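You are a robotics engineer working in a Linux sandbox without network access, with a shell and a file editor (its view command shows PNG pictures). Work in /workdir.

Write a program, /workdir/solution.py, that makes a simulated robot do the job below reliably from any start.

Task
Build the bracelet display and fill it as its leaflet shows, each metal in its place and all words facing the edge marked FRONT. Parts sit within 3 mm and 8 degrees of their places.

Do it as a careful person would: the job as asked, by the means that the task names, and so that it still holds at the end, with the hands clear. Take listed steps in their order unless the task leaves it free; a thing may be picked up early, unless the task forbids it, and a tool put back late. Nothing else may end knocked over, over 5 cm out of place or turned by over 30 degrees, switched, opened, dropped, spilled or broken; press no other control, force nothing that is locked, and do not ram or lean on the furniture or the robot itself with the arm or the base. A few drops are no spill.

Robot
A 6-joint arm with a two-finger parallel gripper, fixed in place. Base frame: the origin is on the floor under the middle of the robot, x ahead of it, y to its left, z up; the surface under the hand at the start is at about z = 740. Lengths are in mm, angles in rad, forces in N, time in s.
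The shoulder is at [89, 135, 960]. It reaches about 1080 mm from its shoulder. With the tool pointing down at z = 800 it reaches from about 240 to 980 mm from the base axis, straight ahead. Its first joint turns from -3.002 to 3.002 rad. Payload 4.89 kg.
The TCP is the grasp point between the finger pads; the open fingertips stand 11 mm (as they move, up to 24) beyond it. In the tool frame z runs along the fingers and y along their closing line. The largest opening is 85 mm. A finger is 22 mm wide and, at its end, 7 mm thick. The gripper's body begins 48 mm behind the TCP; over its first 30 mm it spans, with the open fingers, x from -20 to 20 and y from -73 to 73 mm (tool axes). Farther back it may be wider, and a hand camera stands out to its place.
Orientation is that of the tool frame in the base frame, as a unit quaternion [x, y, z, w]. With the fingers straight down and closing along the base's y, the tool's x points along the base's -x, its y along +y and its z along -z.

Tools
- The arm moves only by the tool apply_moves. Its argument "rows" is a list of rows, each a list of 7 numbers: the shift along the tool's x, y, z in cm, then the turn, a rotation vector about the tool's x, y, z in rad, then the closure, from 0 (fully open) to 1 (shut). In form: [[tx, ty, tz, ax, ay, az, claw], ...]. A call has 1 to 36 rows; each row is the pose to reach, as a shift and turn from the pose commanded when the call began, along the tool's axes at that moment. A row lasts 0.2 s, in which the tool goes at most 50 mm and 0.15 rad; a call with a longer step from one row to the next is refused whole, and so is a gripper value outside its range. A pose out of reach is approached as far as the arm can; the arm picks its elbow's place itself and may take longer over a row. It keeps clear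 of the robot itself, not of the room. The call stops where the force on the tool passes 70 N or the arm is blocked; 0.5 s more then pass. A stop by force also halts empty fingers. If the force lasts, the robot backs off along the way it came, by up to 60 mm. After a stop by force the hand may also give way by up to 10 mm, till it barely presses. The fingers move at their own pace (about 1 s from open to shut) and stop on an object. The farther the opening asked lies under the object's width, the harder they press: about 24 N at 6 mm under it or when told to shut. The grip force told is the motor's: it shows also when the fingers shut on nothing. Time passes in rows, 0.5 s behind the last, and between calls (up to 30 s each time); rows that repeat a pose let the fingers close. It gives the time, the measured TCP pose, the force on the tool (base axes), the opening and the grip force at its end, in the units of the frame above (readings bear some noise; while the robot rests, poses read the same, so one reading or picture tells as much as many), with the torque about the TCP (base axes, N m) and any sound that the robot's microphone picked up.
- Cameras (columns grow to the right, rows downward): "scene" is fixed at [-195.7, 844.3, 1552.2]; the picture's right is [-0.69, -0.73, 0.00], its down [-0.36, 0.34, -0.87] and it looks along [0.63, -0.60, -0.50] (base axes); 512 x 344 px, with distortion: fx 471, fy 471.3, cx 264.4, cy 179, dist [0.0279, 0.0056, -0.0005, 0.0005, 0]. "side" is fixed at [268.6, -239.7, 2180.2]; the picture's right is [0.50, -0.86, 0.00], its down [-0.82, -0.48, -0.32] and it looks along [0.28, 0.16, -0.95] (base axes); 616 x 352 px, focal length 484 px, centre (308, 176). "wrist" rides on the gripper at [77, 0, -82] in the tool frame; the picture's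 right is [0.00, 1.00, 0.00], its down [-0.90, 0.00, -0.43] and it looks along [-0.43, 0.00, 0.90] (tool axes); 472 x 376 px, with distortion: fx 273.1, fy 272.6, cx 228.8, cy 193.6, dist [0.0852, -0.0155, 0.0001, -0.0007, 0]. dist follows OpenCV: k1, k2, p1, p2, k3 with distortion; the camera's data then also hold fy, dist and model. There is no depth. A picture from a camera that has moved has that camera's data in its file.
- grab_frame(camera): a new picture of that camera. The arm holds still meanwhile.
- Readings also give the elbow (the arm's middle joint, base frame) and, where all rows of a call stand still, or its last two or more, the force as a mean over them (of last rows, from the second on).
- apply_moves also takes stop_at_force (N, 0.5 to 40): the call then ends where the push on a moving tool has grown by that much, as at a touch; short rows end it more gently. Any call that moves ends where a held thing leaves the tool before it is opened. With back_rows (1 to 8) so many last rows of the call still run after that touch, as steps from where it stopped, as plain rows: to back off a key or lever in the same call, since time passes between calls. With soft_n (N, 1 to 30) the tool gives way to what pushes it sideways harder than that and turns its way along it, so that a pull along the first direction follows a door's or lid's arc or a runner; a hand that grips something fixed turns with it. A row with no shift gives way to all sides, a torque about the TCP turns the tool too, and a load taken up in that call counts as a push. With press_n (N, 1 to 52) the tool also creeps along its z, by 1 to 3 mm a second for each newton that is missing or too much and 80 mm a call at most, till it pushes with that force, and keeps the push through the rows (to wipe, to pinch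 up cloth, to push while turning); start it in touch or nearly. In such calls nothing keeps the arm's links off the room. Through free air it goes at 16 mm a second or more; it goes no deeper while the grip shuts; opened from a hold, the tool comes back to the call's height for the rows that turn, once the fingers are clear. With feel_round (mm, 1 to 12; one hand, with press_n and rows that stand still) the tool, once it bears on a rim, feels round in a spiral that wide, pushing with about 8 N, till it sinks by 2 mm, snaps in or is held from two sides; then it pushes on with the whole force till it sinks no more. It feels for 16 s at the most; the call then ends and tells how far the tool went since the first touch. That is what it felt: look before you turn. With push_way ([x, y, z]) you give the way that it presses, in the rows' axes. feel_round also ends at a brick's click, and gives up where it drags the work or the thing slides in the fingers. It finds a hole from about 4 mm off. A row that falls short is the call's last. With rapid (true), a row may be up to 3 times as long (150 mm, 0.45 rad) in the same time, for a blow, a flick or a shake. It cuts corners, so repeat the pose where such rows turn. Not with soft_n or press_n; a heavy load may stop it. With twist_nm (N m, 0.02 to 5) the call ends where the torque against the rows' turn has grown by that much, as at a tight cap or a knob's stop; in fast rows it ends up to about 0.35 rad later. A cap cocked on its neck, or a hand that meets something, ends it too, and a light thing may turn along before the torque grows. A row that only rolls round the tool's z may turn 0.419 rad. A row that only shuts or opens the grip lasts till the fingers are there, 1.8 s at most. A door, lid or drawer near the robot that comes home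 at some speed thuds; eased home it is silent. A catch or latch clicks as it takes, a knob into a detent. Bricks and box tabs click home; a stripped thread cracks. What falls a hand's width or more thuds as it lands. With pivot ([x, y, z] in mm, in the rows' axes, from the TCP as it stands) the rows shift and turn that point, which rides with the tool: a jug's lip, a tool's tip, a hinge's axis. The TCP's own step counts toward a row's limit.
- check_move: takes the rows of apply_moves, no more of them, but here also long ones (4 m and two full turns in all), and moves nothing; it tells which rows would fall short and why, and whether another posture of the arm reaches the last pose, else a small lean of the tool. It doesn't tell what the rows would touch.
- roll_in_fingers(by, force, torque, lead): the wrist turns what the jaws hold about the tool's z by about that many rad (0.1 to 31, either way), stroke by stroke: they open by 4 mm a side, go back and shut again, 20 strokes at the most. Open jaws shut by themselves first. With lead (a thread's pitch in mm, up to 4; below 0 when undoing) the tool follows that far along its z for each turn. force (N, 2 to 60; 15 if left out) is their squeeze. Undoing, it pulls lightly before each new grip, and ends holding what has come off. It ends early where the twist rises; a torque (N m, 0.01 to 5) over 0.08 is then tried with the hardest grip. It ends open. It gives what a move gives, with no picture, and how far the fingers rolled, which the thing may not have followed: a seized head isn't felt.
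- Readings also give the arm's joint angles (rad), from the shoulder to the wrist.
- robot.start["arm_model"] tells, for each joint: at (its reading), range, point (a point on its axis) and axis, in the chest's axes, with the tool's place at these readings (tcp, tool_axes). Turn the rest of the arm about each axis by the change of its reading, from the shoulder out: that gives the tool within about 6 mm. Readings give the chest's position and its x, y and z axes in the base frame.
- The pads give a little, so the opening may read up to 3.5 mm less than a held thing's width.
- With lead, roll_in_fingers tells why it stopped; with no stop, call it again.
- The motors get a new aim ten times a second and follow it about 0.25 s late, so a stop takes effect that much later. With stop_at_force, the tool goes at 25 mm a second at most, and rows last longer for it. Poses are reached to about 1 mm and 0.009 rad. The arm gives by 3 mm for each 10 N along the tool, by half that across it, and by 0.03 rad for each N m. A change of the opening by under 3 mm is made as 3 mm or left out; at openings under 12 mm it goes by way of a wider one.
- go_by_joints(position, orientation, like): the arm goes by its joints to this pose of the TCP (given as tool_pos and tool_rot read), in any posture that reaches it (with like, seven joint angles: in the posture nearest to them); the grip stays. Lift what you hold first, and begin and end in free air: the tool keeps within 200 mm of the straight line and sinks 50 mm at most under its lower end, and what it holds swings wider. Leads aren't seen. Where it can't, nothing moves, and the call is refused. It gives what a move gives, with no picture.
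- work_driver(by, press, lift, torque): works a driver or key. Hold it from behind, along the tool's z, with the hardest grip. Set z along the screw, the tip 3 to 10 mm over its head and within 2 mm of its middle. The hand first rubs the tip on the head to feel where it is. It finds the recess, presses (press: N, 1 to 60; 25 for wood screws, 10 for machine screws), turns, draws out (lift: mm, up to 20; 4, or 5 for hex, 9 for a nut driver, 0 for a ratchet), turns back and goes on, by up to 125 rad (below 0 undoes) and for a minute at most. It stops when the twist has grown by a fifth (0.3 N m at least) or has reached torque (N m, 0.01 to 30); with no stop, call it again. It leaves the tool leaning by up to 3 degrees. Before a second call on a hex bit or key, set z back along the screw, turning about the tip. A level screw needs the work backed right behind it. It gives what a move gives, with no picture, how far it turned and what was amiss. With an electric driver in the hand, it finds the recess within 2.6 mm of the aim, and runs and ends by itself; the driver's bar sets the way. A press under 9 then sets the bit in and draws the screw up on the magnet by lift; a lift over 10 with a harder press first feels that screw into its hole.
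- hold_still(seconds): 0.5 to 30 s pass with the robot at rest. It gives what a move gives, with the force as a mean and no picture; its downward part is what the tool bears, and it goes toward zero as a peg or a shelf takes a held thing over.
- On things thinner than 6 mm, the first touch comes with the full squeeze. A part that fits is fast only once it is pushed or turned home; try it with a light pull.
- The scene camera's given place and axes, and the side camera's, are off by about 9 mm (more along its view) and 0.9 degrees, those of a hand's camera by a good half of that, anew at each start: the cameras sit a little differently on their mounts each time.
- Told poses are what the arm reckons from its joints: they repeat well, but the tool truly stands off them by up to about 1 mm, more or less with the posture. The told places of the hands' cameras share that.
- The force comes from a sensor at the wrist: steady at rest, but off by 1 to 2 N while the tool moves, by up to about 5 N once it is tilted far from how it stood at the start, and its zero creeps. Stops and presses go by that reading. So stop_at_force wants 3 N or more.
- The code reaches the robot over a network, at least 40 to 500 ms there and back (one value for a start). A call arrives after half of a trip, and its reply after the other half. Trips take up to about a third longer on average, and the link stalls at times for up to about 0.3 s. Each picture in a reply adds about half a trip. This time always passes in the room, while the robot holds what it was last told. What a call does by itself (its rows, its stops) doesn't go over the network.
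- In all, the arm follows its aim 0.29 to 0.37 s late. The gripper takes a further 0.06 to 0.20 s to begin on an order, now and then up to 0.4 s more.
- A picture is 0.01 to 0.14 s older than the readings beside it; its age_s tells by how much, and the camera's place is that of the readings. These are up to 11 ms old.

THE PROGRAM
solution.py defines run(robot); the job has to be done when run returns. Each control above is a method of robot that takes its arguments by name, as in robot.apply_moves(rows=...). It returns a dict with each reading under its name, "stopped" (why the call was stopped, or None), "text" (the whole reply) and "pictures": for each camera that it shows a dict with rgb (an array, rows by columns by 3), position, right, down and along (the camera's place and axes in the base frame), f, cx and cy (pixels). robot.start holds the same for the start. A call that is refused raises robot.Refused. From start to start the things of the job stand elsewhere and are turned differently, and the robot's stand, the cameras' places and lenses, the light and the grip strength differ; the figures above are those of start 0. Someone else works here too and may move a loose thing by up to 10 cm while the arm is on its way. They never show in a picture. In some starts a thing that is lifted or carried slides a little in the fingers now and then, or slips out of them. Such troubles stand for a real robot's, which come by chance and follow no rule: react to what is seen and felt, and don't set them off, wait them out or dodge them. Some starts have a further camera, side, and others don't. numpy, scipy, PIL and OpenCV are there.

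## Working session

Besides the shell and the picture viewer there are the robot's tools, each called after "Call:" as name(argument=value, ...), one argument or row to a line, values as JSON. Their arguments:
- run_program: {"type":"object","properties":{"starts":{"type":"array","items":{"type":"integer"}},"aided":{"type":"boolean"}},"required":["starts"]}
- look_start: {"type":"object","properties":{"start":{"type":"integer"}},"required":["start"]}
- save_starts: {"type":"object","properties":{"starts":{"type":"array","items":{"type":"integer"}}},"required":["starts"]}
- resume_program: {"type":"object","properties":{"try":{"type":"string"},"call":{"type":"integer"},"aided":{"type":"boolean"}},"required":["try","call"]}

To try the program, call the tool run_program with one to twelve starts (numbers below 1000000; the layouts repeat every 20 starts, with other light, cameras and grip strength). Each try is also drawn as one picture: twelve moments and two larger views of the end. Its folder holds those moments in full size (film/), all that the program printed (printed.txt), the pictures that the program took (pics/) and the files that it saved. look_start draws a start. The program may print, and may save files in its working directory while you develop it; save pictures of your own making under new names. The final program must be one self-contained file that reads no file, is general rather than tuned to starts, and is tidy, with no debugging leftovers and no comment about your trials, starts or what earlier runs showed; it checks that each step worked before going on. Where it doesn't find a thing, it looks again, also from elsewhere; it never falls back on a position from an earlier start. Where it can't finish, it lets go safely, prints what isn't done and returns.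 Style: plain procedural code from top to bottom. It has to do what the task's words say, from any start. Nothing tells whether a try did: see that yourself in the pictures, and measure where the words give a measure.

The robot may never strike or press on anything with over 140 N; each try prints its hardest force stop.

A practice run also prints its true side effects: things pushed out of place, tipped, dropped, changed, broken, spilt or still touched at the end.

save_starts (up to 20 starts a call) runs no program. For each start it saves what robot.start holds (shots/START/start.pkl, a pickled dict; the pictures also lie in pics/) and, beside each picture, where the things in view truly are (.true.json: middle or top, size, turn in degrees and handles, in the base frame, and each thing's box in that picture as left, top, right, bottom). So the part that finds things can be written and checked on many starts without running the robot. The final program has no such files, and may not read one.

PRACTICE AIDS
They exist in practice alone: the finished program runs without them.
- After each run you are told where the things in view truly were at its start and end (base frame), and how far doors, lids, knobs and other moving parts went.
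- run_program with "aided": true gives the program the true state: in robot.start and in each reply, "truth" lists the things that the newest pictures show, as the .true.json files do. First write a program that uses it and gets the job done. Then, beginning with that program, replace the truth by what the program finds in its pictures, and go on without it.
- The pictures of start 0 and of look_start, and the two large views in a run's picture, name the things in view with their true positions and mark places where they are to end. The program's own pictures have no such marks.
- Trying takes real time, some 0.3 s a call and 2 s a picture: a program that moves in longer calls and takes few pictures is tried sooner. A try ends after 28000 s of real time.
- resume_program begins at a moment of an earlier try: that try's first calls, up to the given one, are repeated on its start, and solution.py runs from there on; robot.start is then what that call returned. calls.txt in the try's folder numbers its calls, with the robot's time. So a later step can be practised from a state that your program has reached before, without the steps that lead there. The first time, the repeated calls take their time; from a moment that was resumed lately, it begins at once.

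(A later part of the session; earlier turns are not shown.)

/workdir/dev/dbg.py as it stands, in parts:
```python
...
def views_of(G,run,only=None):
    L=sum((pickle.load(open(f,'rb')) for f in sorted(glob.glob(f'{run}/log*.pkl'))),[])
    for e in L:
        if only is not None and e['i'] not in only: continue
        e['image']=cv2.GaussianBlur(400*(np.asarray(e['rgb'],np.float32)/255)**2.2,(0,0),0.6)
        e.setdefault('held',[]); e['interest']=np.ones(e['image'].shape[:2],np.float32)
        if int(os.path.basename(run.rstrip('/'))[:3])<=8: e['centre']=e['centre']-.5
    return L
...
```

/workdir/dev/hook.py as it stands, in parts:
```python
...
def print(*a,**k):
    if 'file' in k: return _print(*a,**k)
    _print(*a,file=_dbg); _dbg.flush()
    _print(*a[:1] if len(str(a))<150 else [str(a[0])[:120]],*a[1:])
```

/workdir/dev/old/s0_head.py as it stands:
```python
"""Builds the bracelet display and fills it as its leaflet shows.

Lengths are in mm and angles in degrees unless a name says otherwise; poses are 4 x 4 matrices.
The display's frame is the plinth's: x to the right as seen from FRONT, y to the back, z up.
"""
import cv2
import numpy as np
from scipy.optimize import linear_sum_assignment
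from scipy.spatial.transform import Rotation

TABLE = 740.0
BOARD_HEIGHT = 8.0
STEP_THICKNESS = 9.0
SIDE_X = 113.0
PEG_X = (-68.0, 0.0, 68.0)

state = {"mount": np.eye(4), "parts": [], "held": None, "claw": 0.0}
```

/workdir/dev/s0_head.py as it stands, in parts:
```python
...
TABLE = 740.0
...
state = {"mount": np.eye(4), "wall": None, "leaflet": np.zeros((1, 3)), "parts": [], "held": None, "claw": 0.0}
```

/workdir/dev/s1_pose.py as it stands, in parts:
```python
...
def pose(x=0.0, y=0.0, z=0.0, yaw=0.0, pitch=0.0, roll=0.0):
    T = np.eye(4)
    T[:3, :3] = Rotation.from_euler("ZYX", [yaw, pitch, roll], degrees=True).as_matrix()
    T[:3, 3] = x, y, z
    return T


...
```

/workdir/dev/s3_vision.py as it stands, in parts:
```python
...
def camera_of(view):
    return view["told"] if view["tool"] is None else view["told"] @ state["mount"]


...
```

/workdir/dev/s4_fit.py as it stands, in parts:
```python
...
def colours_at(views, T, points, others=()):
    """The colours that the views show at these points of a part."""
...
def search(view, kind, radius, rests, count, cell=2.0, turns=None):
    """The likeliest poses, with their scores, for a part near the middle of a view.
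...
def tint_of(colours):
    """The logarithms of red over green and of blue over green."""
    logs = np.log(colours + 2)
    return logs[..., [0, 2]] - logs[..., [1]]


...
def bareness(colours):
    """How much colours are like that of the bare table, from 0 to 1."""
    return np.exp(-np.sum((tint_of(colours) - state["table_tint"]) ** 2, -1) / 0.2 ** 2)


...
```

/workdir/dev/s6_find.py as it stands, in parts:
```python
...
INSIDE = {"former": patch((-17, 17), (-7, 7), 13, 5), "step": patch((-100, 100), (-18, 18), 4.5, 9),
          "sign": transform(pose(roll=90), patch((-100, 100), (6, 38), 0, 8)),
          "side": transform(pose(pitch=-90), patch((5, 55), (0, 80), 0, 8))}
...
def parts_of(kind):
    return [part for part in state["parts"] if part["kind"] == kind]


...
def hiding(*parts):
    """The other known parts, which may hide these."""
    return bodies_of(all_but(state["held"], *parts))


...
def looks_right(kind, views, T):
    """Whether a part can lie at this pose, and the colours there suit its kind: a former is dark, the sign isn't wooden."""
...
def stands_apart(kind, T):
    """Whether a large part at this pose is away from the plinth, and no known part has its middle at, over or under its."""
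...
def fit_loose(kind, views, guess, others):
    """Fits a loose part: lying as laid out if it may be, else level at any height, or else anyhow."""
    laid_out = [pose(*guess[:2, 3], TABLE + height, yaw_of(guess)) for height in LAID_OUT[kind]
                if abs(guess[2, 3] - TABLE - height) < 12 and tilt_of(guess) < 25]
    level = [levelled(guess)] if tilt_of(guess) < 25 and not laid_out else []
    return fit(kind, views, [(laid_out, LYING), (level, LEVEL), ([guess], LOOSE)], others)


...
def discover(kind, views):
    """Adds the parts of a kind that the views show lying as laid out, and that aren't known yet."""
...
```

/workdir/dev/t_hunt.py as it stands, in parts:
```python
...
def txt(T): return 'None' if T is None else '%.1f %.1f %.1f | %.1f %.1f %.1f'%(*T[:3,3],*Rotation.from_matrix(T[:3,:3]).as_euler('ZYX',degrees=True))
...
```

View /workdir/pics/a.png

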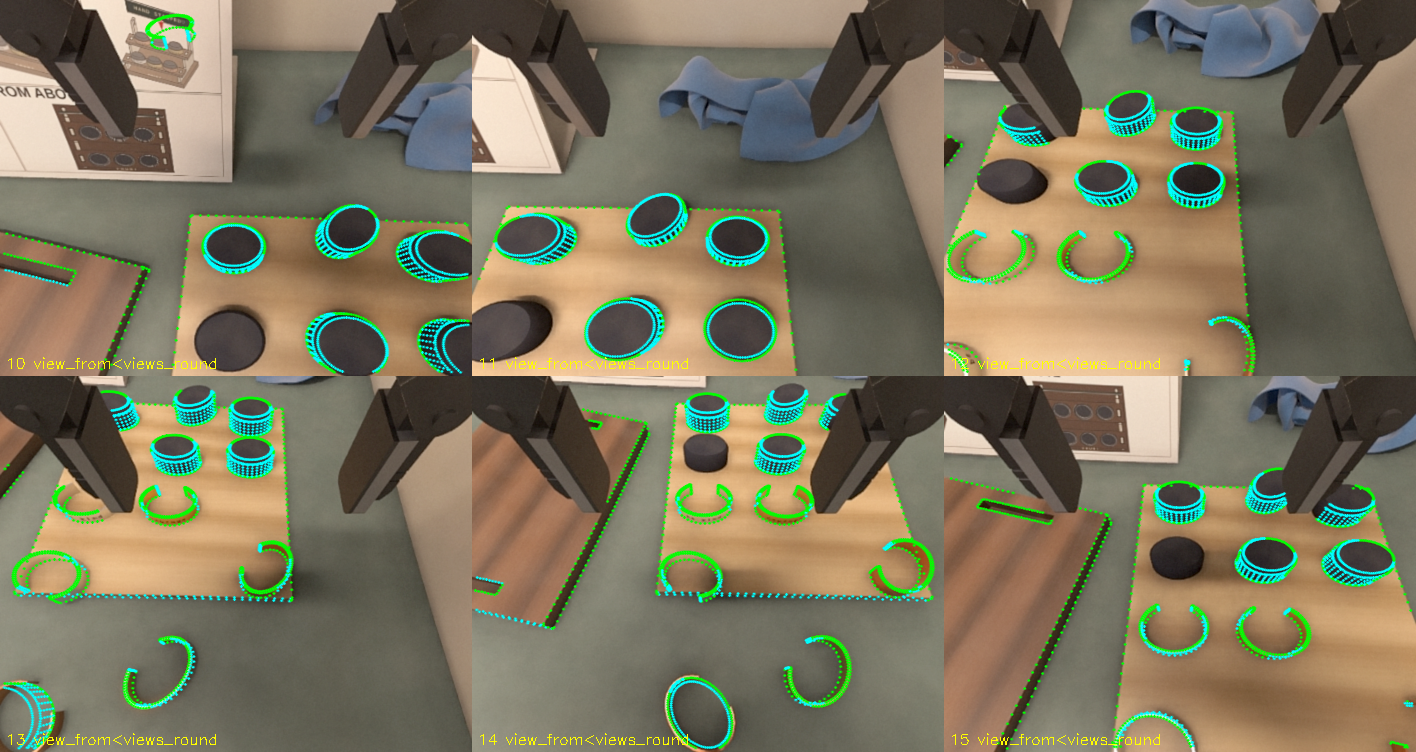

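```bash
cd /workdir/dev; export OMP_NUM_THREADS=1 OPENBLAS_NUM_THREADS=1; cat > t_d38.py <<'E'
from t_hunt import *
L=views_of(G,'/workdir/runs/035_start38',range(10,16)); V=L[10:16]; state.update(L[15]['state']); discover('board',V); print(txt(parts_of('board')[0]['pose']),state['plinth_red'],state['table_tint'])
for tgt in ((410,-672),(214,-477)):
  for v in V:
    for sc,g in search(v,'former',1.1*(camera_of(v)[2,3]-TABLE),[pose(z=4)],8):
        if np.hypot(*(g[:2,3]-tgt))<20:
            T,s=fit_loose('former',V,g,hiding()); c=np.median(colours_at(V,T,INSIDE['former'],hiding()),0); print(v['i'],'%.2f'%sc,txt(T),'%.2f'%s,c.round(),tint_of(c).round(2),'bare %.2f'%bareness(c),looks_right('former',V,T),stands_apart('former',T))
E
python3 t_d38.py; cat t_stock.py
```

```text
322.4 -710.1 739.8 | 45.0 -0.0 -0.0 61.07305908203125 [ 0.03 -0.35]
10 0.67 413.9 -671.5 746.1 | 58.6 -5.1 -0.9 0.44 [11.  8.  8.] [ 0.29 -0.03] bare 0.01 True True
11 0.54 409.2 -674.6 748.0 | 65.8 0.0 0.0 0.31 [11.  8.  8.] [ 0.29 -0.02] bare 0.01 True True
12 0.77 410.9 -671.5 748.0 | 45.3 0.0 0.0 0.82 [11.  8.  8.] [ 0.28 -0.04] bare 0.02 True True
14 0.91 413.5 -671.7 746.3 | 55.2 -4.3 -0.3 0.46 [11.  8.  8.] [ 0.28 -0.03] bare 0.01 True True
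15 0.97 410.9 -671.5 748.0 | 45.2 0.0 0.0 0.82 [11.  8.  8.] [ 0.28 -0.05] bare 0.02 True True
14 0.57 213.9 -477.3 747.6 | 5.6 -4.4 2.1 0.56 [19. 18. 12.] [ 0.06 -0.37] bare 0.96 True True
# replays the survey of old runs (views 7-9 tray, 10-15 small parts): t_stock.py runs...
from dbg import *
import time,re
G=source('s0_head','s1_pose','s2_shape','s3_vision','s4_fit','s5_move','s6_find','s7_handle'); globals().update({k:v for k,v in G.items() if not k.startswith('__')})
out=[]
G['show']=lambda n,T=None,r=None: out.append((n,T))
cal=pickle.load(open('cal.pkl','rb'))
for run in sum((sorted(glob.glob('/workdir/runs/'+r)) for r in sys.argv[1:]),[]):
    L=views_of(G,run); s=int(run.split('start')[1])%20; st=L[7]['state']; t0=time.time()
    P=st['parts'][0]['pose']; state.update(parts=[],mount=st['mount'],held=None,opening=85); add_part('plinth',P,[]); state['parts'][0]['placed']=True; out.clear()
    state["plinth_red"] = np.median(colours_at(L[:7], P, patch((-90, 90), (-70, 70), PLINTH_HEIGHT, 20))[:, 0])
    M=views_of(G,glob.glob(f'/workdir/runs/01[34]_start{s}')[0]); F=state['table']=pose(*P[:3,3],bearing(P[:,3]))
    state['table_tint']=np.median(tint_of(colours_at(M[:7],F,patch((-220,-150),(-120,120),0,10))),0)
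    state['wall']=border(M[8:9],F@pose(y=-570),bareness,400,80,180)[1]
    state['leaflet']=transform(border(M[7:9],F@pose(220,yaw=-90),brightness,410,130,110)[1]@pose(roll=59), patch((-220, 220), (0, 330), 0, 12))
    take_stock(L[10:16],('board','former','cuff')); take_stock(L[7:10],('tray','side','step','sign'))
    print(run[-12:],' '.join(n[6:] for n,T in out if n.startswith('found')),round(time.time()-t0))
    print(out[-1][0])
    J=leaflet(); o=[]; t0=time.time()
    for k in ('side','step','sign','former','cuff'):
        j=[x for x in J if x['kind']==k][0]
        for p in parts_of(k):
            g=best_grasp(p,alike(k,P@j['place'])); o.append(f"{k[:2]} m{g['merit']:.0f} r{g['room']:.0f} l{tilt_of(steadied(p['pose'])@g['hand']):.0f}/{tilt_of(g['hand']):.0f}")
    print('  ',' | '.join(o),round(time.time()-t0,1))
    for line in open(run+'/trace.txt'):
        if 'passed' in line or 'blocked' in line: print('   ',line[:200]); break
```

```bash
cd /workdir/dev; ls; wc -l s*.py
```

```text
base.py
bench0.pkl
bench0.py
bench1.py
bench2.py
build.sh
cal.pkl
cases.pkl
dbg.py
e1.py
e10.py
e11.py
e12.py
e13.py
e14.py
e15.py
e16.py
e17.py
e18.py
e19.py
e2.py
e20.py
e21.py
e3.py
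e4.py
e5.py
e6.py
e7.py
e8.py
e9.py
ed.py
ev.sh
extra.py
geo.py
hook.py
id2.py
id3.pkl
id3.py
id4.py
ident.py
mk.py
mk_cases.py
mont.py
old
ov.py
rep.py
s0_head.py
s1_pose.py
s2_shape.py
s3_vision.py
s4_fit.py
s5_move.py
s6_find.py
s7_handle.py
t_47.py
t_cal.py
t_cal2.py
t_cal3.py
t_cal4.py
t_cuffs.py
t_d38.py
t_disp.py
t_down.py
t_e12.py
t_e15.py
t_e16.py
t_e16b.py
t_env.py
t_face.py
t_fall.py
t_find.py
t_fing.py
t_fw.py
t_g.py
t_h2.py
t_h3.py
t_hold.py
t_hunt.py
t_lay.py
t_leaf.py
t_leaf2.py
t_map.py
t_metal.py
t_mos.py
t_peg.py
t_pl.py
t_plinth.py
t_rank.py
t_sh.py
t_shade.py
t_show.py
t_sign.py
t_sock.py
t_stock.py
t_tray.py
t_tw.py
t_v.py
t_w2.py
t_wall.py
t_way.py
t_words.py
t_words2.py
t_words3.py
t_words4.py
tune.py
wordmean.pkl
words.pkl
x_exp1.py
x_surv.py
x_survey.py
zoom.py
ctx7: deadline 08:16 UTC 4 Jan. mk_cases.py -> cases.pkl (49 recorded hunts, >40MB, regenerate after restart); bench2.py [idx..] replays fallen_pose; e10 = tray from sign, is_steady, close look
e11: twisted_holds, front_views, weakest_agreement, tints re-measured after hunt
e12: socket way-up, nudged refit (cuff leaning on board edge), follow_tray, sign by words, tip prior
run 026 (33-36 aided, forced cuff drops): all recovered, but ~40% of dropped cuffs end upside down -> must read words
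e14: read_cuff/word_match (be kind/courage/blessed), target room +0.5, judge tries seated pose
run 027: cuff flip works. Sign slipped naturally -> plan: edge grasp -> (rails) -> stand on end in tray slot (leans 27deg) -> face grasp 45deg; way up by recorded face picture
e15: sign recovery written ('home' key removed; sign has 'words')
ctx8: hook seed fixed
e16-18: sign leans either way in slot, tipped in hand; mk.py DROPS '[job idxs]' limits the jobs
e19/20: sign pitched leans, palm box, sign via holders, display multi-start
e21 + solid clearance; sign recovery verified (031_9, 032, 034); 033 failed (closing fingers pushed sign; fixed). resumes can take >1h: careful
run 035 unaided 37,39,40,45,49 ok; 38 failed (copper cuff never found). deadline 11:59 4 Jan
   26 s0_head.py
   60 s1_pose.py
  165 s2_shape.py
  145 s3_vision.py
  220 s4_fit.py
  260 s5_move.py
  492 s6_find.py
  573 s7_handle.py
 1941 total
```

```bash
cd /workdir/dev; cat s0_head.py s1*.py s2*.py
```

```text
"""Builds the bracelet display and fills it as its leaflet shows.

The parts are found by fitting their known shapes to the edges in the wrist camera's pictures.
Lengths are in mm and angles in degrees unless a name says otherwise; poses are 4 x 4 matrices.
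The display's frame is the plinth's: x to the right as seen from FRONT, y to the back, z up.
"""
from collections import Counter
from itertools import product

import cv2
import numpy as np
from scipy.optimize import least_squares, linear_sum_assignment
from scipy.spatial.distance import cdist
from scipy.spatial.transform import Rotation

TABLE = 740.0
BOARD_HEIGHT = 8.0
PLINTH_HEIGHT = 18.0
STEP_THICKNESS = 9.0
SIDE_X = 113.0
PEG_X = (-68.0, 0.0, 68.0)
TRAY_SLOT_Y = (82.0, 124.0)

# What is known of the robot and of the things on the table.
state = {"mount": np.eye(4), "wall": None, "leaflet": np.zeros((1, 3)), "parts": [], "held": None, "claw": 0.0}


# ---------------------------------------------------------------- poses

def pose(x=0.0, y=0.0, z=0.0, yaw=0.0, pitch=0.0, roll=0.0):
    T = np.eye(4)
    T[:3, :3] = Rotation.from_euler("ZYX", [yaw, pitch, roll], degrees=True).as_matrix()
    T[:3, 3] = x, y, z
    return T


def from_step(step):
    """The pose for a shift (mm) followed by a rotation vector (rad)."""
    T = np.eye(4)
    T[:3, :3] = Rotation.from_rotvec(step[3:]).as_matrix()
    T[:3, 3] = step[:3]
    return T


def to_step(T):
    return np.r_[T[:3, 3], Rotation.from_matrix(T[:3, :3]).as_rotvec()]


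def inverse(T):
    return np.linalg.inv(T)


def transform(T, points):
    return np.asarray(points, float) @ T[:3, :3].T + T[:3, 3]


def shifted(T, x=0.0, y=0.0, z=0.0):
    """T, moved along the base's axes."""
    return pose(x, y, z) @ T


def yaw_of(T):
    return np.degrees(np.arctan2(T[1, 0] - T[0, 1], T[0, 0] + T[1, 1]))


def bearing(point):
    return np.degrees(np.arctan2(point[1], point[0]))


def tilt_of(T):
    return np.degrees(np.arccos(np.clip(T[2, 2], -1, 1)))


def levelled(T):
    return pose(*T[:3, 3], yaw_of(T))


def wrap(angle):
    return (angle + 180) % 360 - 180


def apart(A, B):
    """Distance and angle between two poses."""
    step = to_step(inverse(A) @ B)
    return np.linalg.norm(step[:3]), np.degrees(np.linalg.norm(step[3:]))


# ---------------------------------------------------------------- shapes
# A shape holds points on a part's edges, boxes that fill the part, and points to keep clear of.
# An edge point is a row of: place, direction, the two faces' normals, the two faces' extents.

def edge(start, end, normal_a, normal_b, across_a, across_b, spacing):
    start, end = np.array(start, float), np.array(end, float)
    length = np.linalg.norm(end - start)
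    count = max(2, int(length / spacing + 0.47))
    margin = min(1.5 / length, 0.3)
    places = start + np.linspace(margin, 1 - margin, count)[:, None] * (end - start)
    rest = np.r_[(end - start) / length, normal_a, normal_b, across_a, across_b]
    return np.c_[places, np.tile(rest, (count, 1))]


def box_edges(low, high, spacing):
    corners, axes, rows = np.array([low, high], float), np.eye(3), []
    size = corners[1] - corners[0]
    for along, a, b in ((0, 1, 2), (1, 0, 2), (2, 0, 1)):
        for i in (0, 1):
            for j in (0, 1):
                start = axes[along] * corners[0] + axes[a] * corners[i] + axes[b] * corners[j]
                normal_a, normal_b = axes[a] * (2 * i - 1), axes[b] * (2 * j - 1)
                rows.append(edge(start, start + axes[along] * size, normal_a, normal_b,
                                 -normal_b * size[b], -normal_a * size[a], spacing))
    return np.vstack(rows)


def hole_edges(x, y, z, half_x, half_y, depth, spacing):
    """The rim of a rectangular hole in a top face."""
    centre, rows = np.array([x, y, z], float), []
    for out, along in (([half_x, 0, 0], [0, half_y, 0]), ([0, half_y, 0], [half_x, 0, 0])):
        for side in (np.array(out, float), -np.array(out, float)):
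            normal = -side / np.linalg.norm(side)
            rows.append(edge(centre + side - along, centre + side + along, [0, 0, 1], normal,
                             -20 * normal, [0, 0, -depth], spacing))
    return np.vstack(rows)


def oval_edges(a, b, z, angles, faces):
    """Points on an oval. `faces` holds two normals and two extents as (outward, upward) pairs."""
    c, s, zero = np.cos(np.radians(angles)), np.sin(np.radians(angles)), np.zeros(len(angles))
    out = np.c_[b * c, a * s, zero] / np.hypot(b * c, a * s)[:, None]
    vectors = [out * outward + [0, 0, upward] for outward, upward in faces]
    return np.hstack([np.c_[a * c, b * s, zero + z], np.cross([0, 0, 1], out)] + vectors)


def patch(x_range, y_range, z, spacing):
    """A level grid of points."""
    x, y = np.meshgrid(*(np.linspace(low, high, int((high - low) / spacing) + 2) for low, high in (x_range, y_range)))
    return np.c_[x.ravel(), y.ravel(), np.full(x.size, z)]


def corners_of(boxes):
    return np.vstack([boxes[:, [i, j, k], [0, 1, 2]] for i in (0, 1) for j in (0, 1) for k in (0, 1)])


def make_shape(edges, boxes, tops=(), crease=1.0):
    """`tops` are points on wide faces; `crease` tells how well an edge shows where both its faces are in sight."""
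    edges, boxes = np.vstack(edges), np.array(boxes, float).reshape(-1, 2, 3)
    points = np.vstack([edges[::2, :3], corners_of(boxes), *tops])
    return {"edges": edges, "boxes": boxes, "points": points, "crease": crease}


def plate_edges(outline, half, spacing):
    """The edges of a plate across x whose outline, as (y, z) pairs, runs anticlockwise."""
    corners = np.array([[0, y, z] for y, z in outline], float)
    ways = np.roll(corners, -1, 0) - corners
    normals = np.cross(ways, [1, 0, 0]) / np.linalg.norm(ways, axis=1)[:, None]
    across, rows = np.array([half, 0, 0]), []
    for i, corner in enumerate(corners):
        for side in (across, -across):
            rows.append(edge(corner + side, corner + side + ways[i], side / half, normals[i],
                             -12 * normals[i], -2 * side, spacing))
        rows.append(edge(corner - across, corner + across, normals[i - 1], normals[i],
                         -ways[i - 1], ways[i], spacing / 4))
    return np.vstack(rows)


def plinth_shape():
    body = [-134.8, -94.8, 0], [134.8, 94.8, 17.8]
    slots = [hole_edges(x, 0, 17.8, 5.8, 40.9, 13, 3.0) for x in (-SIDE_X, SIDE_X)]
    return make_shape([box_edges(*body, 6.0), *slots], [body], [patch((-135, 135), (-95, 95), PLINTH_HEIGHT, 8)])


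def board_shape():
    body = [-135, -140, 0], [135, 140, 7.3]
    return make_shape([box_edges(*body, 8.0)], [body], [patch((-135, 135), (-140, 140), BOARD_HEIGHT, 8)])


def tray_shape():
    """A board with two rails for the steps, two holders for the sign and a block with two slots for the sides."""
    blocks = [([-60, 69, 8], [60, 140, 24])]
    for way in (1, -1):
        blocks += [([86 * way - 4, -135, 8], [86 * way + 4, -4, 18]), ([70 * way - 8, 20, 8], [70 * way + 8, 50, 25])]
    board, tops = board_shape(), [patch(*np.transpose([low, high])[:2], high[2], 8) for low, high in blocks]
    edges = [box_edges(*block, 6.0) for block in blocks] + [hole_edges(0, y, 24, 40.7, 5.6, 13, 2.0) for y in TRAY_SLOT_Y]
    return make_shape([board["edges"], *edges], [], [board["points"], *tops])


def side_shape():
    """Its origin is in the middle of the shoulder that rests on the plinth; its forked post is towards +y."""
    def tab(y, z):
        return [(y + 10, z), (y + 10, z + 7.2), (y + 9.5, z + 7.7), (y - 9.5, z + 7.7), (y - 10, z + 7.2), (y - 10, z)]
    outline = [(-87.5, 0), (87.5, 0), (87.5, 115), (76.8, 115), (76.8, 97), (72.2, 97), (72.2, 115), (61.5, 115),
               (61.5, 62.2), *tab(22.5, 62.2), (-8.35, 62.2), (-8.35, 25.9), *tab(-57.5, 25.9), (-87.5, 25.9)]
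    blocks = [(-87.5, 87.5, 25.9), (-8.35, 87.5, 62.2), (61.5, 87.5, 97), (61.5, 72.2, 115), (76.8, 87.5, 115),
              (-67.5, -47.5, 33.1), (12.5, 32.5, 69.4)]
    boxes = [([-4.96, front, 0], [4.96, back, height]) for front, back, height in blocks]
    return make_shape([plate_edges(outline, 4.96, 3.5)], [*boxes, ([-5, -40, -13], [5, 40, 0])])


def pegs_shape():
    pegs = [([x - 8.1, -3.65, STEP_THICKNESS], [x + 8.1, 3.65, 16]) for x in PEG_X]
    return make_shape([box_edges(*peg, 1.5) for peg in pegs], pegs)


def step_shape():
    plank, pegs = ([-127.9, -26.95, 0], [127.9, 26.95, STEP_THICKNESS]), pegs_shape()
    holes = [hole_edges(x, 0, STEP_THICKNESS, 5.95, 10.75, 9, 2.0) for x in (-SIDE_X, SIDE_X)]
    return make_shape([box_edges(*plank, 5.0), *holes, pegs["edges"]], [plank, *pegs["boxes"]],
                      [patch((-120, 120), (-19, 19), STEP_THICKNESS, 8)])


def sign_shape():
    """Its words are on the face towards -y."""
    body = [-127.9, -1.92, 0], [127.9, 1.92, 44.2]
    return make_shape([box_edges(*body, 3.0)], [body])


def former_shape():
    angles, bevel = np.arange(0, 360, 4.0), (0.87, 0.49)
    rims = [oval_edges(27.4, 20.1, 0.3, angles, [(1, 0), (0, -1), (0, 22), (-20, 0)]),
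            oval_edges(27.4, 20.1, 21.3, angles, [(1, 0), bevel, (0, -22), (-10, 18)]),
            oval_edges(24.75, 17.45, 26, angles, [(0, 1), bevel, (-20, 0), (10, -18)])]
    for place, along, out in oval_edges(27.4, 20.1, 0, angles[::3], [(1, 0)]).reshape(-1, 3, 3):
        rims.append(edge(place, place + [0, 0, 21.3], out + 0.12 * along, out - 0.12 * along, -20 * out, -20 * out, 4.0))
    boxes = [([-x, -y, 0], [x, y, 24]) for x, y in ((25.5, 6), (19, 14), (9, 18.5))]
    return make_shape(rims, boxes, [patch((-16, 16), (-9, 9), 26, 10)], crease=0.08)


def socket_shape():
    """The hole in a former's underside."""
    return make_shape([hole_edges(0, 0, 0, 8.8, 4.35, 8, 1.0) * np.tile([1, 1, -1], 6)], [])


def cuff_shape():
    """Its gap is towards +y, its words are towards -y."""
    angles, rims = np.linspace(125, 415, 60), []
    for a, b, outward in ((30.7, 23.2, 1), (28.83, 21.33, -1)):
        rims.append(oval_edges(a, b, 15, angles, [(0, 1), (outward, 0), (-20 * outward, 0), (0, -15)]))
        rims.append(oval_edges(a, b, 0, angles[::2], [(0, -1), (outward, 0), (-20 * outward, 0), (0, 15)]))
    for angle, way in ((123, 1), (57, -1)):
        place, along, out = oval_edges(29.77, 22.27, 15, np.array([angle]), [(1, 0)]).reshape(3, 3)
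        along = way * along
        rims.append(edge(place - out, place + out, [0, 0, 1], -along, 20 * along, [0, 0, -15], 0.7))
        for side in (out, -out):
            rims.append(edge(place + side, place + side - [0, 0, 15], side, -along, 20 * along, -2 * side, 2.5))
    return make_shape(rims, [])


SHAPES = {"plinth": plinth_shape(), "board": board_shape(), "tray": tray_shape(), "side": side_shape(),
          "pegs": pegs_shape(), "step": step_shape(), "sign": sign_shape(), "former": former_shape(),
          "socket": socket_shape(), "cuff": cuff_shape()}
```

```bash
cd /workdir/dev; cat s3*.py s4*.py
```

```text
# ---------------------------------------------------------------- pictures

def make_view(picture, tool=None, opening=None):
    """A picture with its camera; `tool` and `opening` are given for the wrist camera.

    Edges count only where the view's "interest" is 1.
    """
    told = np.eye(4)
    axes = np.array([picture["right"], picture["down"], picture["along"]], float).T
    told[:3, :3] = Rotation.from_matrix(axes).as_matrix()
    told[:3, 3] = picture["position"]
    light = 400 * (np.asarray(picture["rgb"], np.float32) / 255) ** 2.2
    return {"image": cv2.GaussianBlur(light, (0, 0), 0.6), "told": told, "tool": tool, "opening": opening, "held": [],
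            "interest": np.ones(light.shape[:2], np.float32),
            "focal": np.array([picture["f"], picture.get("fy", picture["f"])], float),
            "centre": np.array([picture["cx"], picture["cy"]], float) - 0.5,
            "dist": np.array(picture.get("dist", np.zeros(5)), float)}


def camera_of(view):
    return view["told"] if view["tool"] is None else view["told"] @ state["mount"]


def project(view, points):
    """Pixels of points in the base frame, and whether each lies in the picture."""
    local = transform(inverse(camera_of(view)), points)
    depth = np.maximum(local[..., 2], 1.0)
    x, y = local[..., 0] / depth, local[..., 1] / depth
    k1, k2, p1, p2, k3 = view["dist"]
    r2 = np.minimum(x * x + y * y, 2.0)
    radial = 1 + r2 * (k1 + r2 * (k2 + r2 * k3))
    bent = np.stack([x * radial + 2 * p1 * x * y + p2 * (r2 + 2 * x * x),
                     y * radial + p1 * (r2 + 2 * y * y) + 2 * p2 * x * y], -1)
    pixels = bent * view["focal"] + view["centre"]
    height, width = view["image"].shape[:2]
    inside = (local[..., 2] > 20) & (pixels > 3).all(-1) & (pixels < [width - 4, height - 4]).all(-1)
    return pixels, inside


def sample(image, pixels):
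    """The image's values at an array of pixels."""
    flat = pixels.reshape(-1, 2).astype(np.float32)
    padded = np.resize(flat, (len(flat) // 1024 + 1, 1024, 2))
    values = cv2.remap(image, padded, None, cv2.INTER_LINEAR, borderMode=cv2.BORDER_REPLICATE)
    return values.reshape(-1, *image.shape[2:])[:len(flat)].reshape(pixels.shape[:-1] + image.shape[2:])


def fingertip(opening):
    """How far the fingertips stand beyond the TCP at this opening."""
    return np.sqrt(57.15 ** 2 - (opening / 2 - 5.5) ** 2) - 32.6


def gripper_boxes(opening):
    """Boxes that hold the fingers and their linkage, in the tool frame."""
    inner, tip = opening / 2, fingertip(opening)
    finger = np.array([[[-11.5, inner - 0.5, tip - 40], [11.5, inner + 7.5, tip]],
                       [[-8.0, inner, tip - 40], [8.0, inner + 15.0, tip - 6.0]],
                       [[-10.0, inner, tip - 45], [10.0, inner + 22.0, tip - 24.0]],
                       [[-19.0, inner, tip - 62], [19.0, inner + 31.0, tip - 38.0]],
                       [[-20.0, 0.0, -80.0], [20.0, 73.0, -48.0]]])
    other = finger.copy()
    other[:, :, 1] = -finger[:, ::-1, 1]
    return np.concatenate([finger, other])


def hidden(eye, points, T, boxes, shrink):
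    """Which points lie behind, or in, the boxes at pose T as seen from the eye."""
    back = inverse(T)
    eye = transform(back, eye)
    rays = (transform(back, points) - eye).T[:, None].copy() + 1e-9
    low, high = (boxes[:, 0] + shrink - eye).T[..., None] / rays, (boxes[:, 1] - shrink - eye).T[..., None] / rays
    enter, leave = np.minimum(low, high).max(0), np.maximum(low, high).min(0)
    return ((enter < leave) & (enter < 1) & (leave > 0)).any(0)


def blocked(view, points, others):
    """Which points the gripper or the other parts, as (shape, pose) pairs, hide in this view."""
    eye, result = camera_of(view)[:3, 3], np.zeros(len(points), bool)
    if view["tool"] is not None:
        result |= hidden(eye, points, view["tool"], gripper_boxes(view["opening"] + 2.5), -0.8)
    for shape, T in [*others, *view["held"]]:
        if len(shape["boxes"]):
            result |= hidden(eye, points, T, shape["boxes"], 0.3)
    return result


def visible_edges(view, shape, T, others=()):
    """The shape's edge points in sight: their rows, pixels, normals in the picture and weights."""
    rows = shape["edges"]
    points = transform(T, rows[:, :3])
    pixels, inside = project(view, points)
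    to_eye = transform(inverse(T), camera_of(view)[:3, 3]) - rows[:, :3]
    facing = np.c_[(rows[:, 6:9] * to_eye).sum(1) > 0, (rows[:, 9:12] * to_eye).sum(1) > 0]
    keep = np.flatnonzero(inside & facing.any(1))
    keep = keep[~blocked(view, points[keep], [(shape, T), *others])]
    rows, pixels, facing = rows[keep], pixels[keep], facing[keep]
    along = project(view, transform(T, rows[:, :3] + rows[:, 3:6]))[0] - pixels
    scale = np.linalg.norm(along, axis=1) + 1e-9
    normals = np.c_[-along[:, 1], along[:, 0]] / scale[:, None]
    weights = np.clip(scale * np.linalg.norm(to_eye[keep], axis=1) / view["focal"][0] * 1.5, 0, 1)
    weights = np.where(facing.all(1), shape["crease"] * weights, weights)
    for face in (0, 1):
        far = project(view, transform(T, rows[:, :3] + rows[:, 12 + 3 * face:15 + 3 * face]))[0]
        narrow = facing[:, face] & (np.abs(((far - pixels) * normals).sum(1)) < 3)
        weights = np.where(narrow, 0.3 * weights, weights)
    return rows, pixels, normals, weights


def contrast_across(image, pixels, normals, offsets):
    """How strongly the colour changes along each normal, at these offsets from each pixel."""
    places = pixels[..., None, :] + normals[..., None, :] * offsets[:, None]
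    across = normals[..., None, :]
    along = across[..., ::-1] * [1, -1]
    ahead = sample(image, places + 0.8 * across + 0.7 * along) + sample(image, places + 0.8 * across - 0.7 * along)
    behind = sample(image, places - 0.8 * across + 0.7 * along) + sample(image, places - 0.8 * across - 0.7 * along)
    return np.linalg.norm(ahead - behind, axis=-1) / 2, (ahead + behind).mean(-1) / 4


def nearest_edges(view, pixels, normals, reach):
    """For each pixel the way along its normal to the likeliest edge, and that edge's clearness."""
    offsets = np.arange(-reach - 0.5, reach + 0.6, 0.5)
    change, level = contrast_across(view["image"], pixels, normals, offsets)
    left, middle, right = change[:, :-2], change[:, 1:-1], change[:, 2:]
    strength = middle / (level[:, 1:-1] + 4)
    clearness = strength ** 2 / (strength ** 2 + 0.2 ** 2) * ((middle >= left) & (middle > right))
    best = (clearness * strength ** 0.3 * np.exp(-(offsets[1:-1] / reach) ** 2 * 1.5)).argmax(1)
    at = np.arange(len(pixels)), best
    bend = np.minimum(left[at] - 2 * middle[at] + right[at], -1e-6)
    return offsets[1:-1][best] + np.clip(0.25 * (left[at] - right[at]) / bend, -0.5, 0.5), clearness[at]


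def edge_equations(view, shape, T, others, reach, frame):
    """Misses in pixels with their weights, and their slopes by a motion of the frame and of the camera."""
    rows, pixels, normals, weights = visible_edges(view, shape, T, others)
    if not len(rows):
        return np.zeros(0), np.zeros(0), np.zeros(0), np.zeros((0, 6)), np.zeros((0, 6))
    miss, clearness = nearest_edges(view, pixels, normals, reach)
    to_camera, points = inverse(camera_of(view)) @ frame, transform(inverse(frame) @ T, rows[:, :3])
    local = transform(to_camera, points)
    slope = np.c_[normals, -(normals * local[:, :2]).sum(1) / local[:, 2]] * view["focal"][0] / local[:, 2:]
    in_frame = slope @ to_camera[:3, :3]
    trust = sample(view["interest"], pixels + miss[:, None] * normals) * clearness / (1 + (miss / max(0.35 * reach, 0.6)) ** 2) ** 2
    return miss, weights, trust, np.c_[in_frame, np.cross(points, in_frame)], -np.c_[slope, np.cross(local, slope)]


# ---------------------------------------------------------------- fitting shapes to pictures

def leeway(x, y, z, about_x, about_y, about_z):
    """How far a part is expected to be off a guess, along and about the axes."""
    return np.r_[x, y, z, np.radians([about_x, about_y, about_z])]


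LYING = leeway(15, 15, 0.3, 0.05, 0.05, 15)
LEVEL = leeway(15, 15, 8, 0.05, 0.05, 15)
LOOSE = leeway(15, 15, 8, 10, 10, 15)
SEATED = leeway(2, 2, 0.3, 0.1, 0.1, 3)


def fit_motion(bodies, views, guess, spread, others=()):
    """The motion that lays (shape, pose) pairs on the edges in the views; `spread` holds in the frame `guess`."""
    frame, stiffness = guess, np.diag(3.0 / spread ** 2)
    for reach in (9, 6, 4, 3, 2, 2):
        moved = [(shape, frame @ inverse(guess) @ T) for shape, T in bodies]
        matrix, vector = stiffness.copy(), stiffness @ to_step(inverse(frame) @ guess)
        for i, (shape, T) in enumerate(moved):
            for view in views:
                miss, weights, trust, slopes, _ = edge_equations(
                    view, shape, T, [*moved[:i], *moved[i + 1:], *others], reach, frame)
                matrix += slopes.T @ (slopes * (weights * trust)[:, None])
                vector += slopes.T @ (weights * trust * miss)
        frame = frame @ from_step(np.linalg.solve(matrix, vector))
    return frame @ inverse(guess)


def agreement(kind, views, T, others=()):
    """The share of the part's outline, at pose T, that the views confirm."""
    found, total = 0.0, 0.0
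    for view in views:
        _, weights, trust, _, _ = edge_equations(view, SHAPES[kind], T, others, 2.5, T)
        found, total = found + weights @ trust, total + weights.sum()
    return found / max(total, 0.3 * len(SHAPES[kind]["edges"]))


def weakest_agreement(kind, views, T, others):
    """The agreement in the direction that is confirmed least, which a single line in the pictures can't raise."""
    sums = np.zeros(2)
    for view in views:
        _, weights, trust, _, slopes = edge_equations(view, SHAPES[kind], T, others, 2.5, T)
        normals = slopes[:, :2] / np.linalg.norm(slopes[:, :2], axis=1)[:, None]
        sums += [np.linalg.eigvalsh(normals.T @ (normals * each[:, None]))[0] for each in (weights * trust, weights)]
    return sums[0] / max(sums[1], 0.2 * len(SHAPES[kind]["edges"]))


def fit(kind, views, tiers, others=(), frame=None, margin=0.05):
    """A part's pose and its agreement with the views.

    Each tier holds guesses and their leeway; a later tier has to agree better by the margin to be believed.
    """
    best = None, -1.0
    for guesses, spread in tiers:
        poses = [fit_motion([(SHAPES[kind], T)], views, pose(*T[:3, 3]) if frame is None else frame, spread, others) @ T
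                 for T in guesses]
        found = max(((T, agreement(kind, views, T, others)) for T in poses), key=lambda pair: pair[1], default=best)
        if found[1] > best[1] + margin:
            best = found
    return best


def calibrate(views, guess):
    """Finds how the wrist camera really sits on the hand; returns the plinth's pose and its agreement.

    The plinth is fitted to each view alone, then to all these fits at once, and last to all the edges.
    """
    spread = np.r_[leeway(30, 30, 0.03, 0.02, 0.02, 10), leeway(5, 5, 7, 0.7, 0.7, 0.7)]
    corners, state["mount"] = patch((-135, 135), (-95, 95), PLINTH_HEIGHT, 100), np.eye(4)
    guesses, targets = [shifted(guess, *shift) for shift in patch((-21, 21), (-21, 21), 0, 8)], []
    for view in views:
        T, _ = fit("plinth", [view], [(guesses, leeway(15, 15, 8, 1, 1, 3))])
        targets.append(project(view, transform(T, corners)))

    def misses(step):
        state["mount"], points = from_step(step[6:]), transform(guess @ from_step(step[:6]), corners)
        in_views = [(project(view, points)[0] - pixels)[inside] for view, (pixels, inside) in zip(views, targets)]
        return np.r_[np.vstack(in_views).ravel(), step / spread]

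    step = least_squares(misses, np.zeros(12), x_scale=spread, loss="soft_l1").x
    T, state["mount"], prior = guess @ from_step(step[:6]), from_step(step[6:]), np.diag(0.3 / spread ** 2)
    for reach in (4, 3, 3, 2, 2, 2):
        matrix, vector = prior.copy(), prior @ np.r_[to_step(inverse(T) @ guess), -to_step(state["mount"])]
        for view in views:
            miss, weights, trust, by_part, by_camera = edge_equations(view, SHAPES["plinth"], T, (), reach, T)
            slopes = np.c_[by_part, by_camera]
            matrix += slopes.T @ (slopes * (weights * trust)[:, None])
            vector += slopes.T @ (weights * trust * miss)
        step = np.linalg.solve(matrix, vector)
        T, state["mount"] = T @ from_step(step[:6]), state["mount"] @ from_step(step[6:])
    return T, agreement("plinth", views, T)


def colours_at(views, T, points, others=()):
    """The colours that the views show at these points of a part."""
    places, colours = transform(T, points), [np.zeros((0, 3))]
    for view in views:
        pixels, inside = project(view, places)
        colours.append(sample(view["image"], pixels)[inside & ~blocked(view, places, others)])
    return np.vstack(colours)


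# ---------------------------------------------------------------- searching the table

TURNS = {"plinth": range(0, 180, 2), "board": range(0, 180, 2), "side": range(0, 360, 3), "step": range(0, 180, 2),
         "sign": range(0, 180, 2), "former": range(0, 180, 15), "cuff": range(0, 360, 15)}


def aim_of(view):
    """The point of the table in the middle of a view."""
    camera = camera_of(view)
    return camera[:3, 3] + camera[:3, 2] * (TABLE - camera[2, 3]) / camera[2, 2]


def gripper_mask(view):
    mask = np.zeros(view["image"].shape[:2], np.uint8)
    if view["tool"] is not None:
        for box in gripper_boxes(view["opening"]):
            pixels = project(view, transform(view["tool"], corners_of(box[None])))[0]
            cv2.fillConvexPoly(mask, cv2.convexHull(np.int32(np.clip(pixels, -9999, 9999))), 1)
    return mask.astype(np.float32)


def edge_maps(view, x, y, z):
    """The picture as seen from above on a grid at height z, as one map of edges for each 15 degrees."""
    pixels, inside = project(view, np.stack([x, y, np.full(x.shape, z)], -1))
    seen = cv2.erode(np.uint8(inside & (sample(gripper_mask(view), pixels) < 0.5)), np.ones((3, 3))) > 0
    image = np.log(cv2.GaussianBlur(sample(view["image"], pixels), (0, 0), 0.5) + 6)
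    dx, dy = (cv2.Sobel(image, -1, *order) / 4 for order in ((1, 0), (0, 1)))
    xx, xy, yy = ((a * b).sum(-1) for a, b in ((dx, dx), (dx, dy), (dy, dy)))
    change = np.sqrt(xx + yy)
    ridge = np.maximum(change - cv2.GaussianBlur(change, (0, 0), 1.5), 0)
    clearness, maps = sample(view["interest"], pixels) * ridge ** 2 / (ridge ** 2 + 0.05 ** 2), []
    for angle in np.radians(np.arange(0, 360, 30)):
        aligned = np.maximum((xx - yy) * np.cos(angle) + 2 * xy * np.sin(angle), 0) / (xx + yy + 1e-9)
        response = cv2.GaussianBlur(np.float32(clearness * aligned ** 3), (0, 0), 0.9)
        maps.append(np.where(seen, np.minimum(1.6 * response, 1), 0.15))
    return np.float32(maps)


def search(view, kind, radius, rests, count, cell=2.0, turns=None):
    """The likeliest poses, with their scores, for a part near the middle of a view.

    Each of `rests` is a height over the table and a way of lying, which is tried at every place and turn.
    """
    shape, centre = SHAPES[kind], aim_of(view)
    open_view = {**view, "told": camera_of(view), "tool": None, "held": []}
    pad = int(max(np.hypot(*transform(rest, shape["edges"][:, :3]).T[:2]).max() for rest in rests) / cell) + 2
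    ticks = np.arange(-int(radius / cell) - pad, int(radius / cell) + pad + 1) * cell
    x, y = np.meshgrid(centre[0] + ticks, centre[1] + ticks)
    size, maps, found = len(ticks) - 2 * pad, {}, []
    for rest in rests:
        best, best_yaw = np.zeros((size, size), np.float32), np.zeros((size, size))
        for yaw in TURNS[kind] if turns is None else turns:
            T = pose(*centre, yaw) @ rest
            rows, _, _, weights = visible_edges(open_view, shape, T)
            places, ways = transform(T, rows[:, :3]) - centre, rows[:, 3:6] @ T[:3, :3].T
            keep = np.flatnonzero((weights > 0.25) & (np.abs(ways[:, 2]) < 0.5))
            keep, score = keep[::len(keep) // 70 + 1], np.zeros((size, size), np.float32)
            for place, way in zip(places[keep], ways[keep]):
                height, (i, j) = 3 * round(place[2] / 3), np.rint(place[:2] / cell).astype(int) + pad
                if height not in maps:
                    maps[height] = edge_maps(view, x, y, TABLE + height)
                score += maps[height][round(bearing(way) / 15 + 6) % 12, j:j + size, i:i + size]
            score /= max(len(keep), 20)
            best_yaw[score > best] = yaw
            best = np.maximum(best, score)
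        peaks = np.argwhere(best >= cv2.dilate(best, np.ones((int(24 / cell) | 1,) * 2)))
        found += [(best[j, i], pose(x[j + pad, i + pad], y[j + pad, i + pad], TABLE, best_yaw[j, i]) @ rest)
                  for j, i in peaks[np.argsort(-best[tuple(peaks.T)])[:count]]]
    return sorted(found, key=lambda pair: -pair[0])


def tint_of(colours):
    """The logarithms of red over green and of blue over green."""
    logs = np.log(colours + 2)
    return logs[..., [0, 2]] - logs[..., [1]]


def brightness(colours):
    return np.log(colours.mean(-1) + 4)


def bareness(colours):
    """How much colours are like that of the bare table, from 0 to 1."""
    return np.exp(-np.sum((tint_of(colours) - state["table_tint"]) ** 2, -1) / 0.2 ** 2)


def likeness(colours, colour):
    """How much colours are like this one, from 0 to 1."""
    return np.exp(-np.sum((tint_of(colours) - tint_of(colour)) ** 2, -1) / 0.3 ** 2
                  - (brightness(colours) - brightness(colour)) ** 2 / 1.2 ** 2)


def measure_at(views, points, measure):
    """A measure of the colour at each point, as a mean over the views; not a number where none shows it."""
    total, count = 0.0, 0
    for view in views:
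        pixels, inside = project(view, points)
        inside &= sample(gripper_mask(view), pixels) < 0.5
        total, count = total + inside * measure(sample(view["image"], pixels)), count + inside
    return np.where(count > 0, total / np.maximum(count, 1), np.nan)


def border(views, guess, measure, length, along, across):
    """The straight border on the table, near the x axis of `guess`, over which a measure rises most towards +y.

    Returns the rise and the pose of the border's middle.
    """
    x, y = np.meshgrid(np.arange(-along - length / 2, along + length / 2, 5.0), np.arange(-across, across, 3.0))
    found = []
    for turn in np.arange(-25, 25, 0.5):
        T = guess @ pose(yaw=turn)
        values = measure_at(views, transform(T, np.stack([x, y, 0 * x], -1)), measure)
        rise = cv2.blur(np.nan_to_num(values[4:] - values[:-4]), (int(length / 5), 3), borderType=cv2.BORDER_CONSTANT)
        row, column = np.unravel_index(rise.argmax(), rise.shape)
        found.append((rise.max(), T @ pose(x[0, column], y[row + 2, 0])))
    return max(found, key=lambda pair: pair[0])
```

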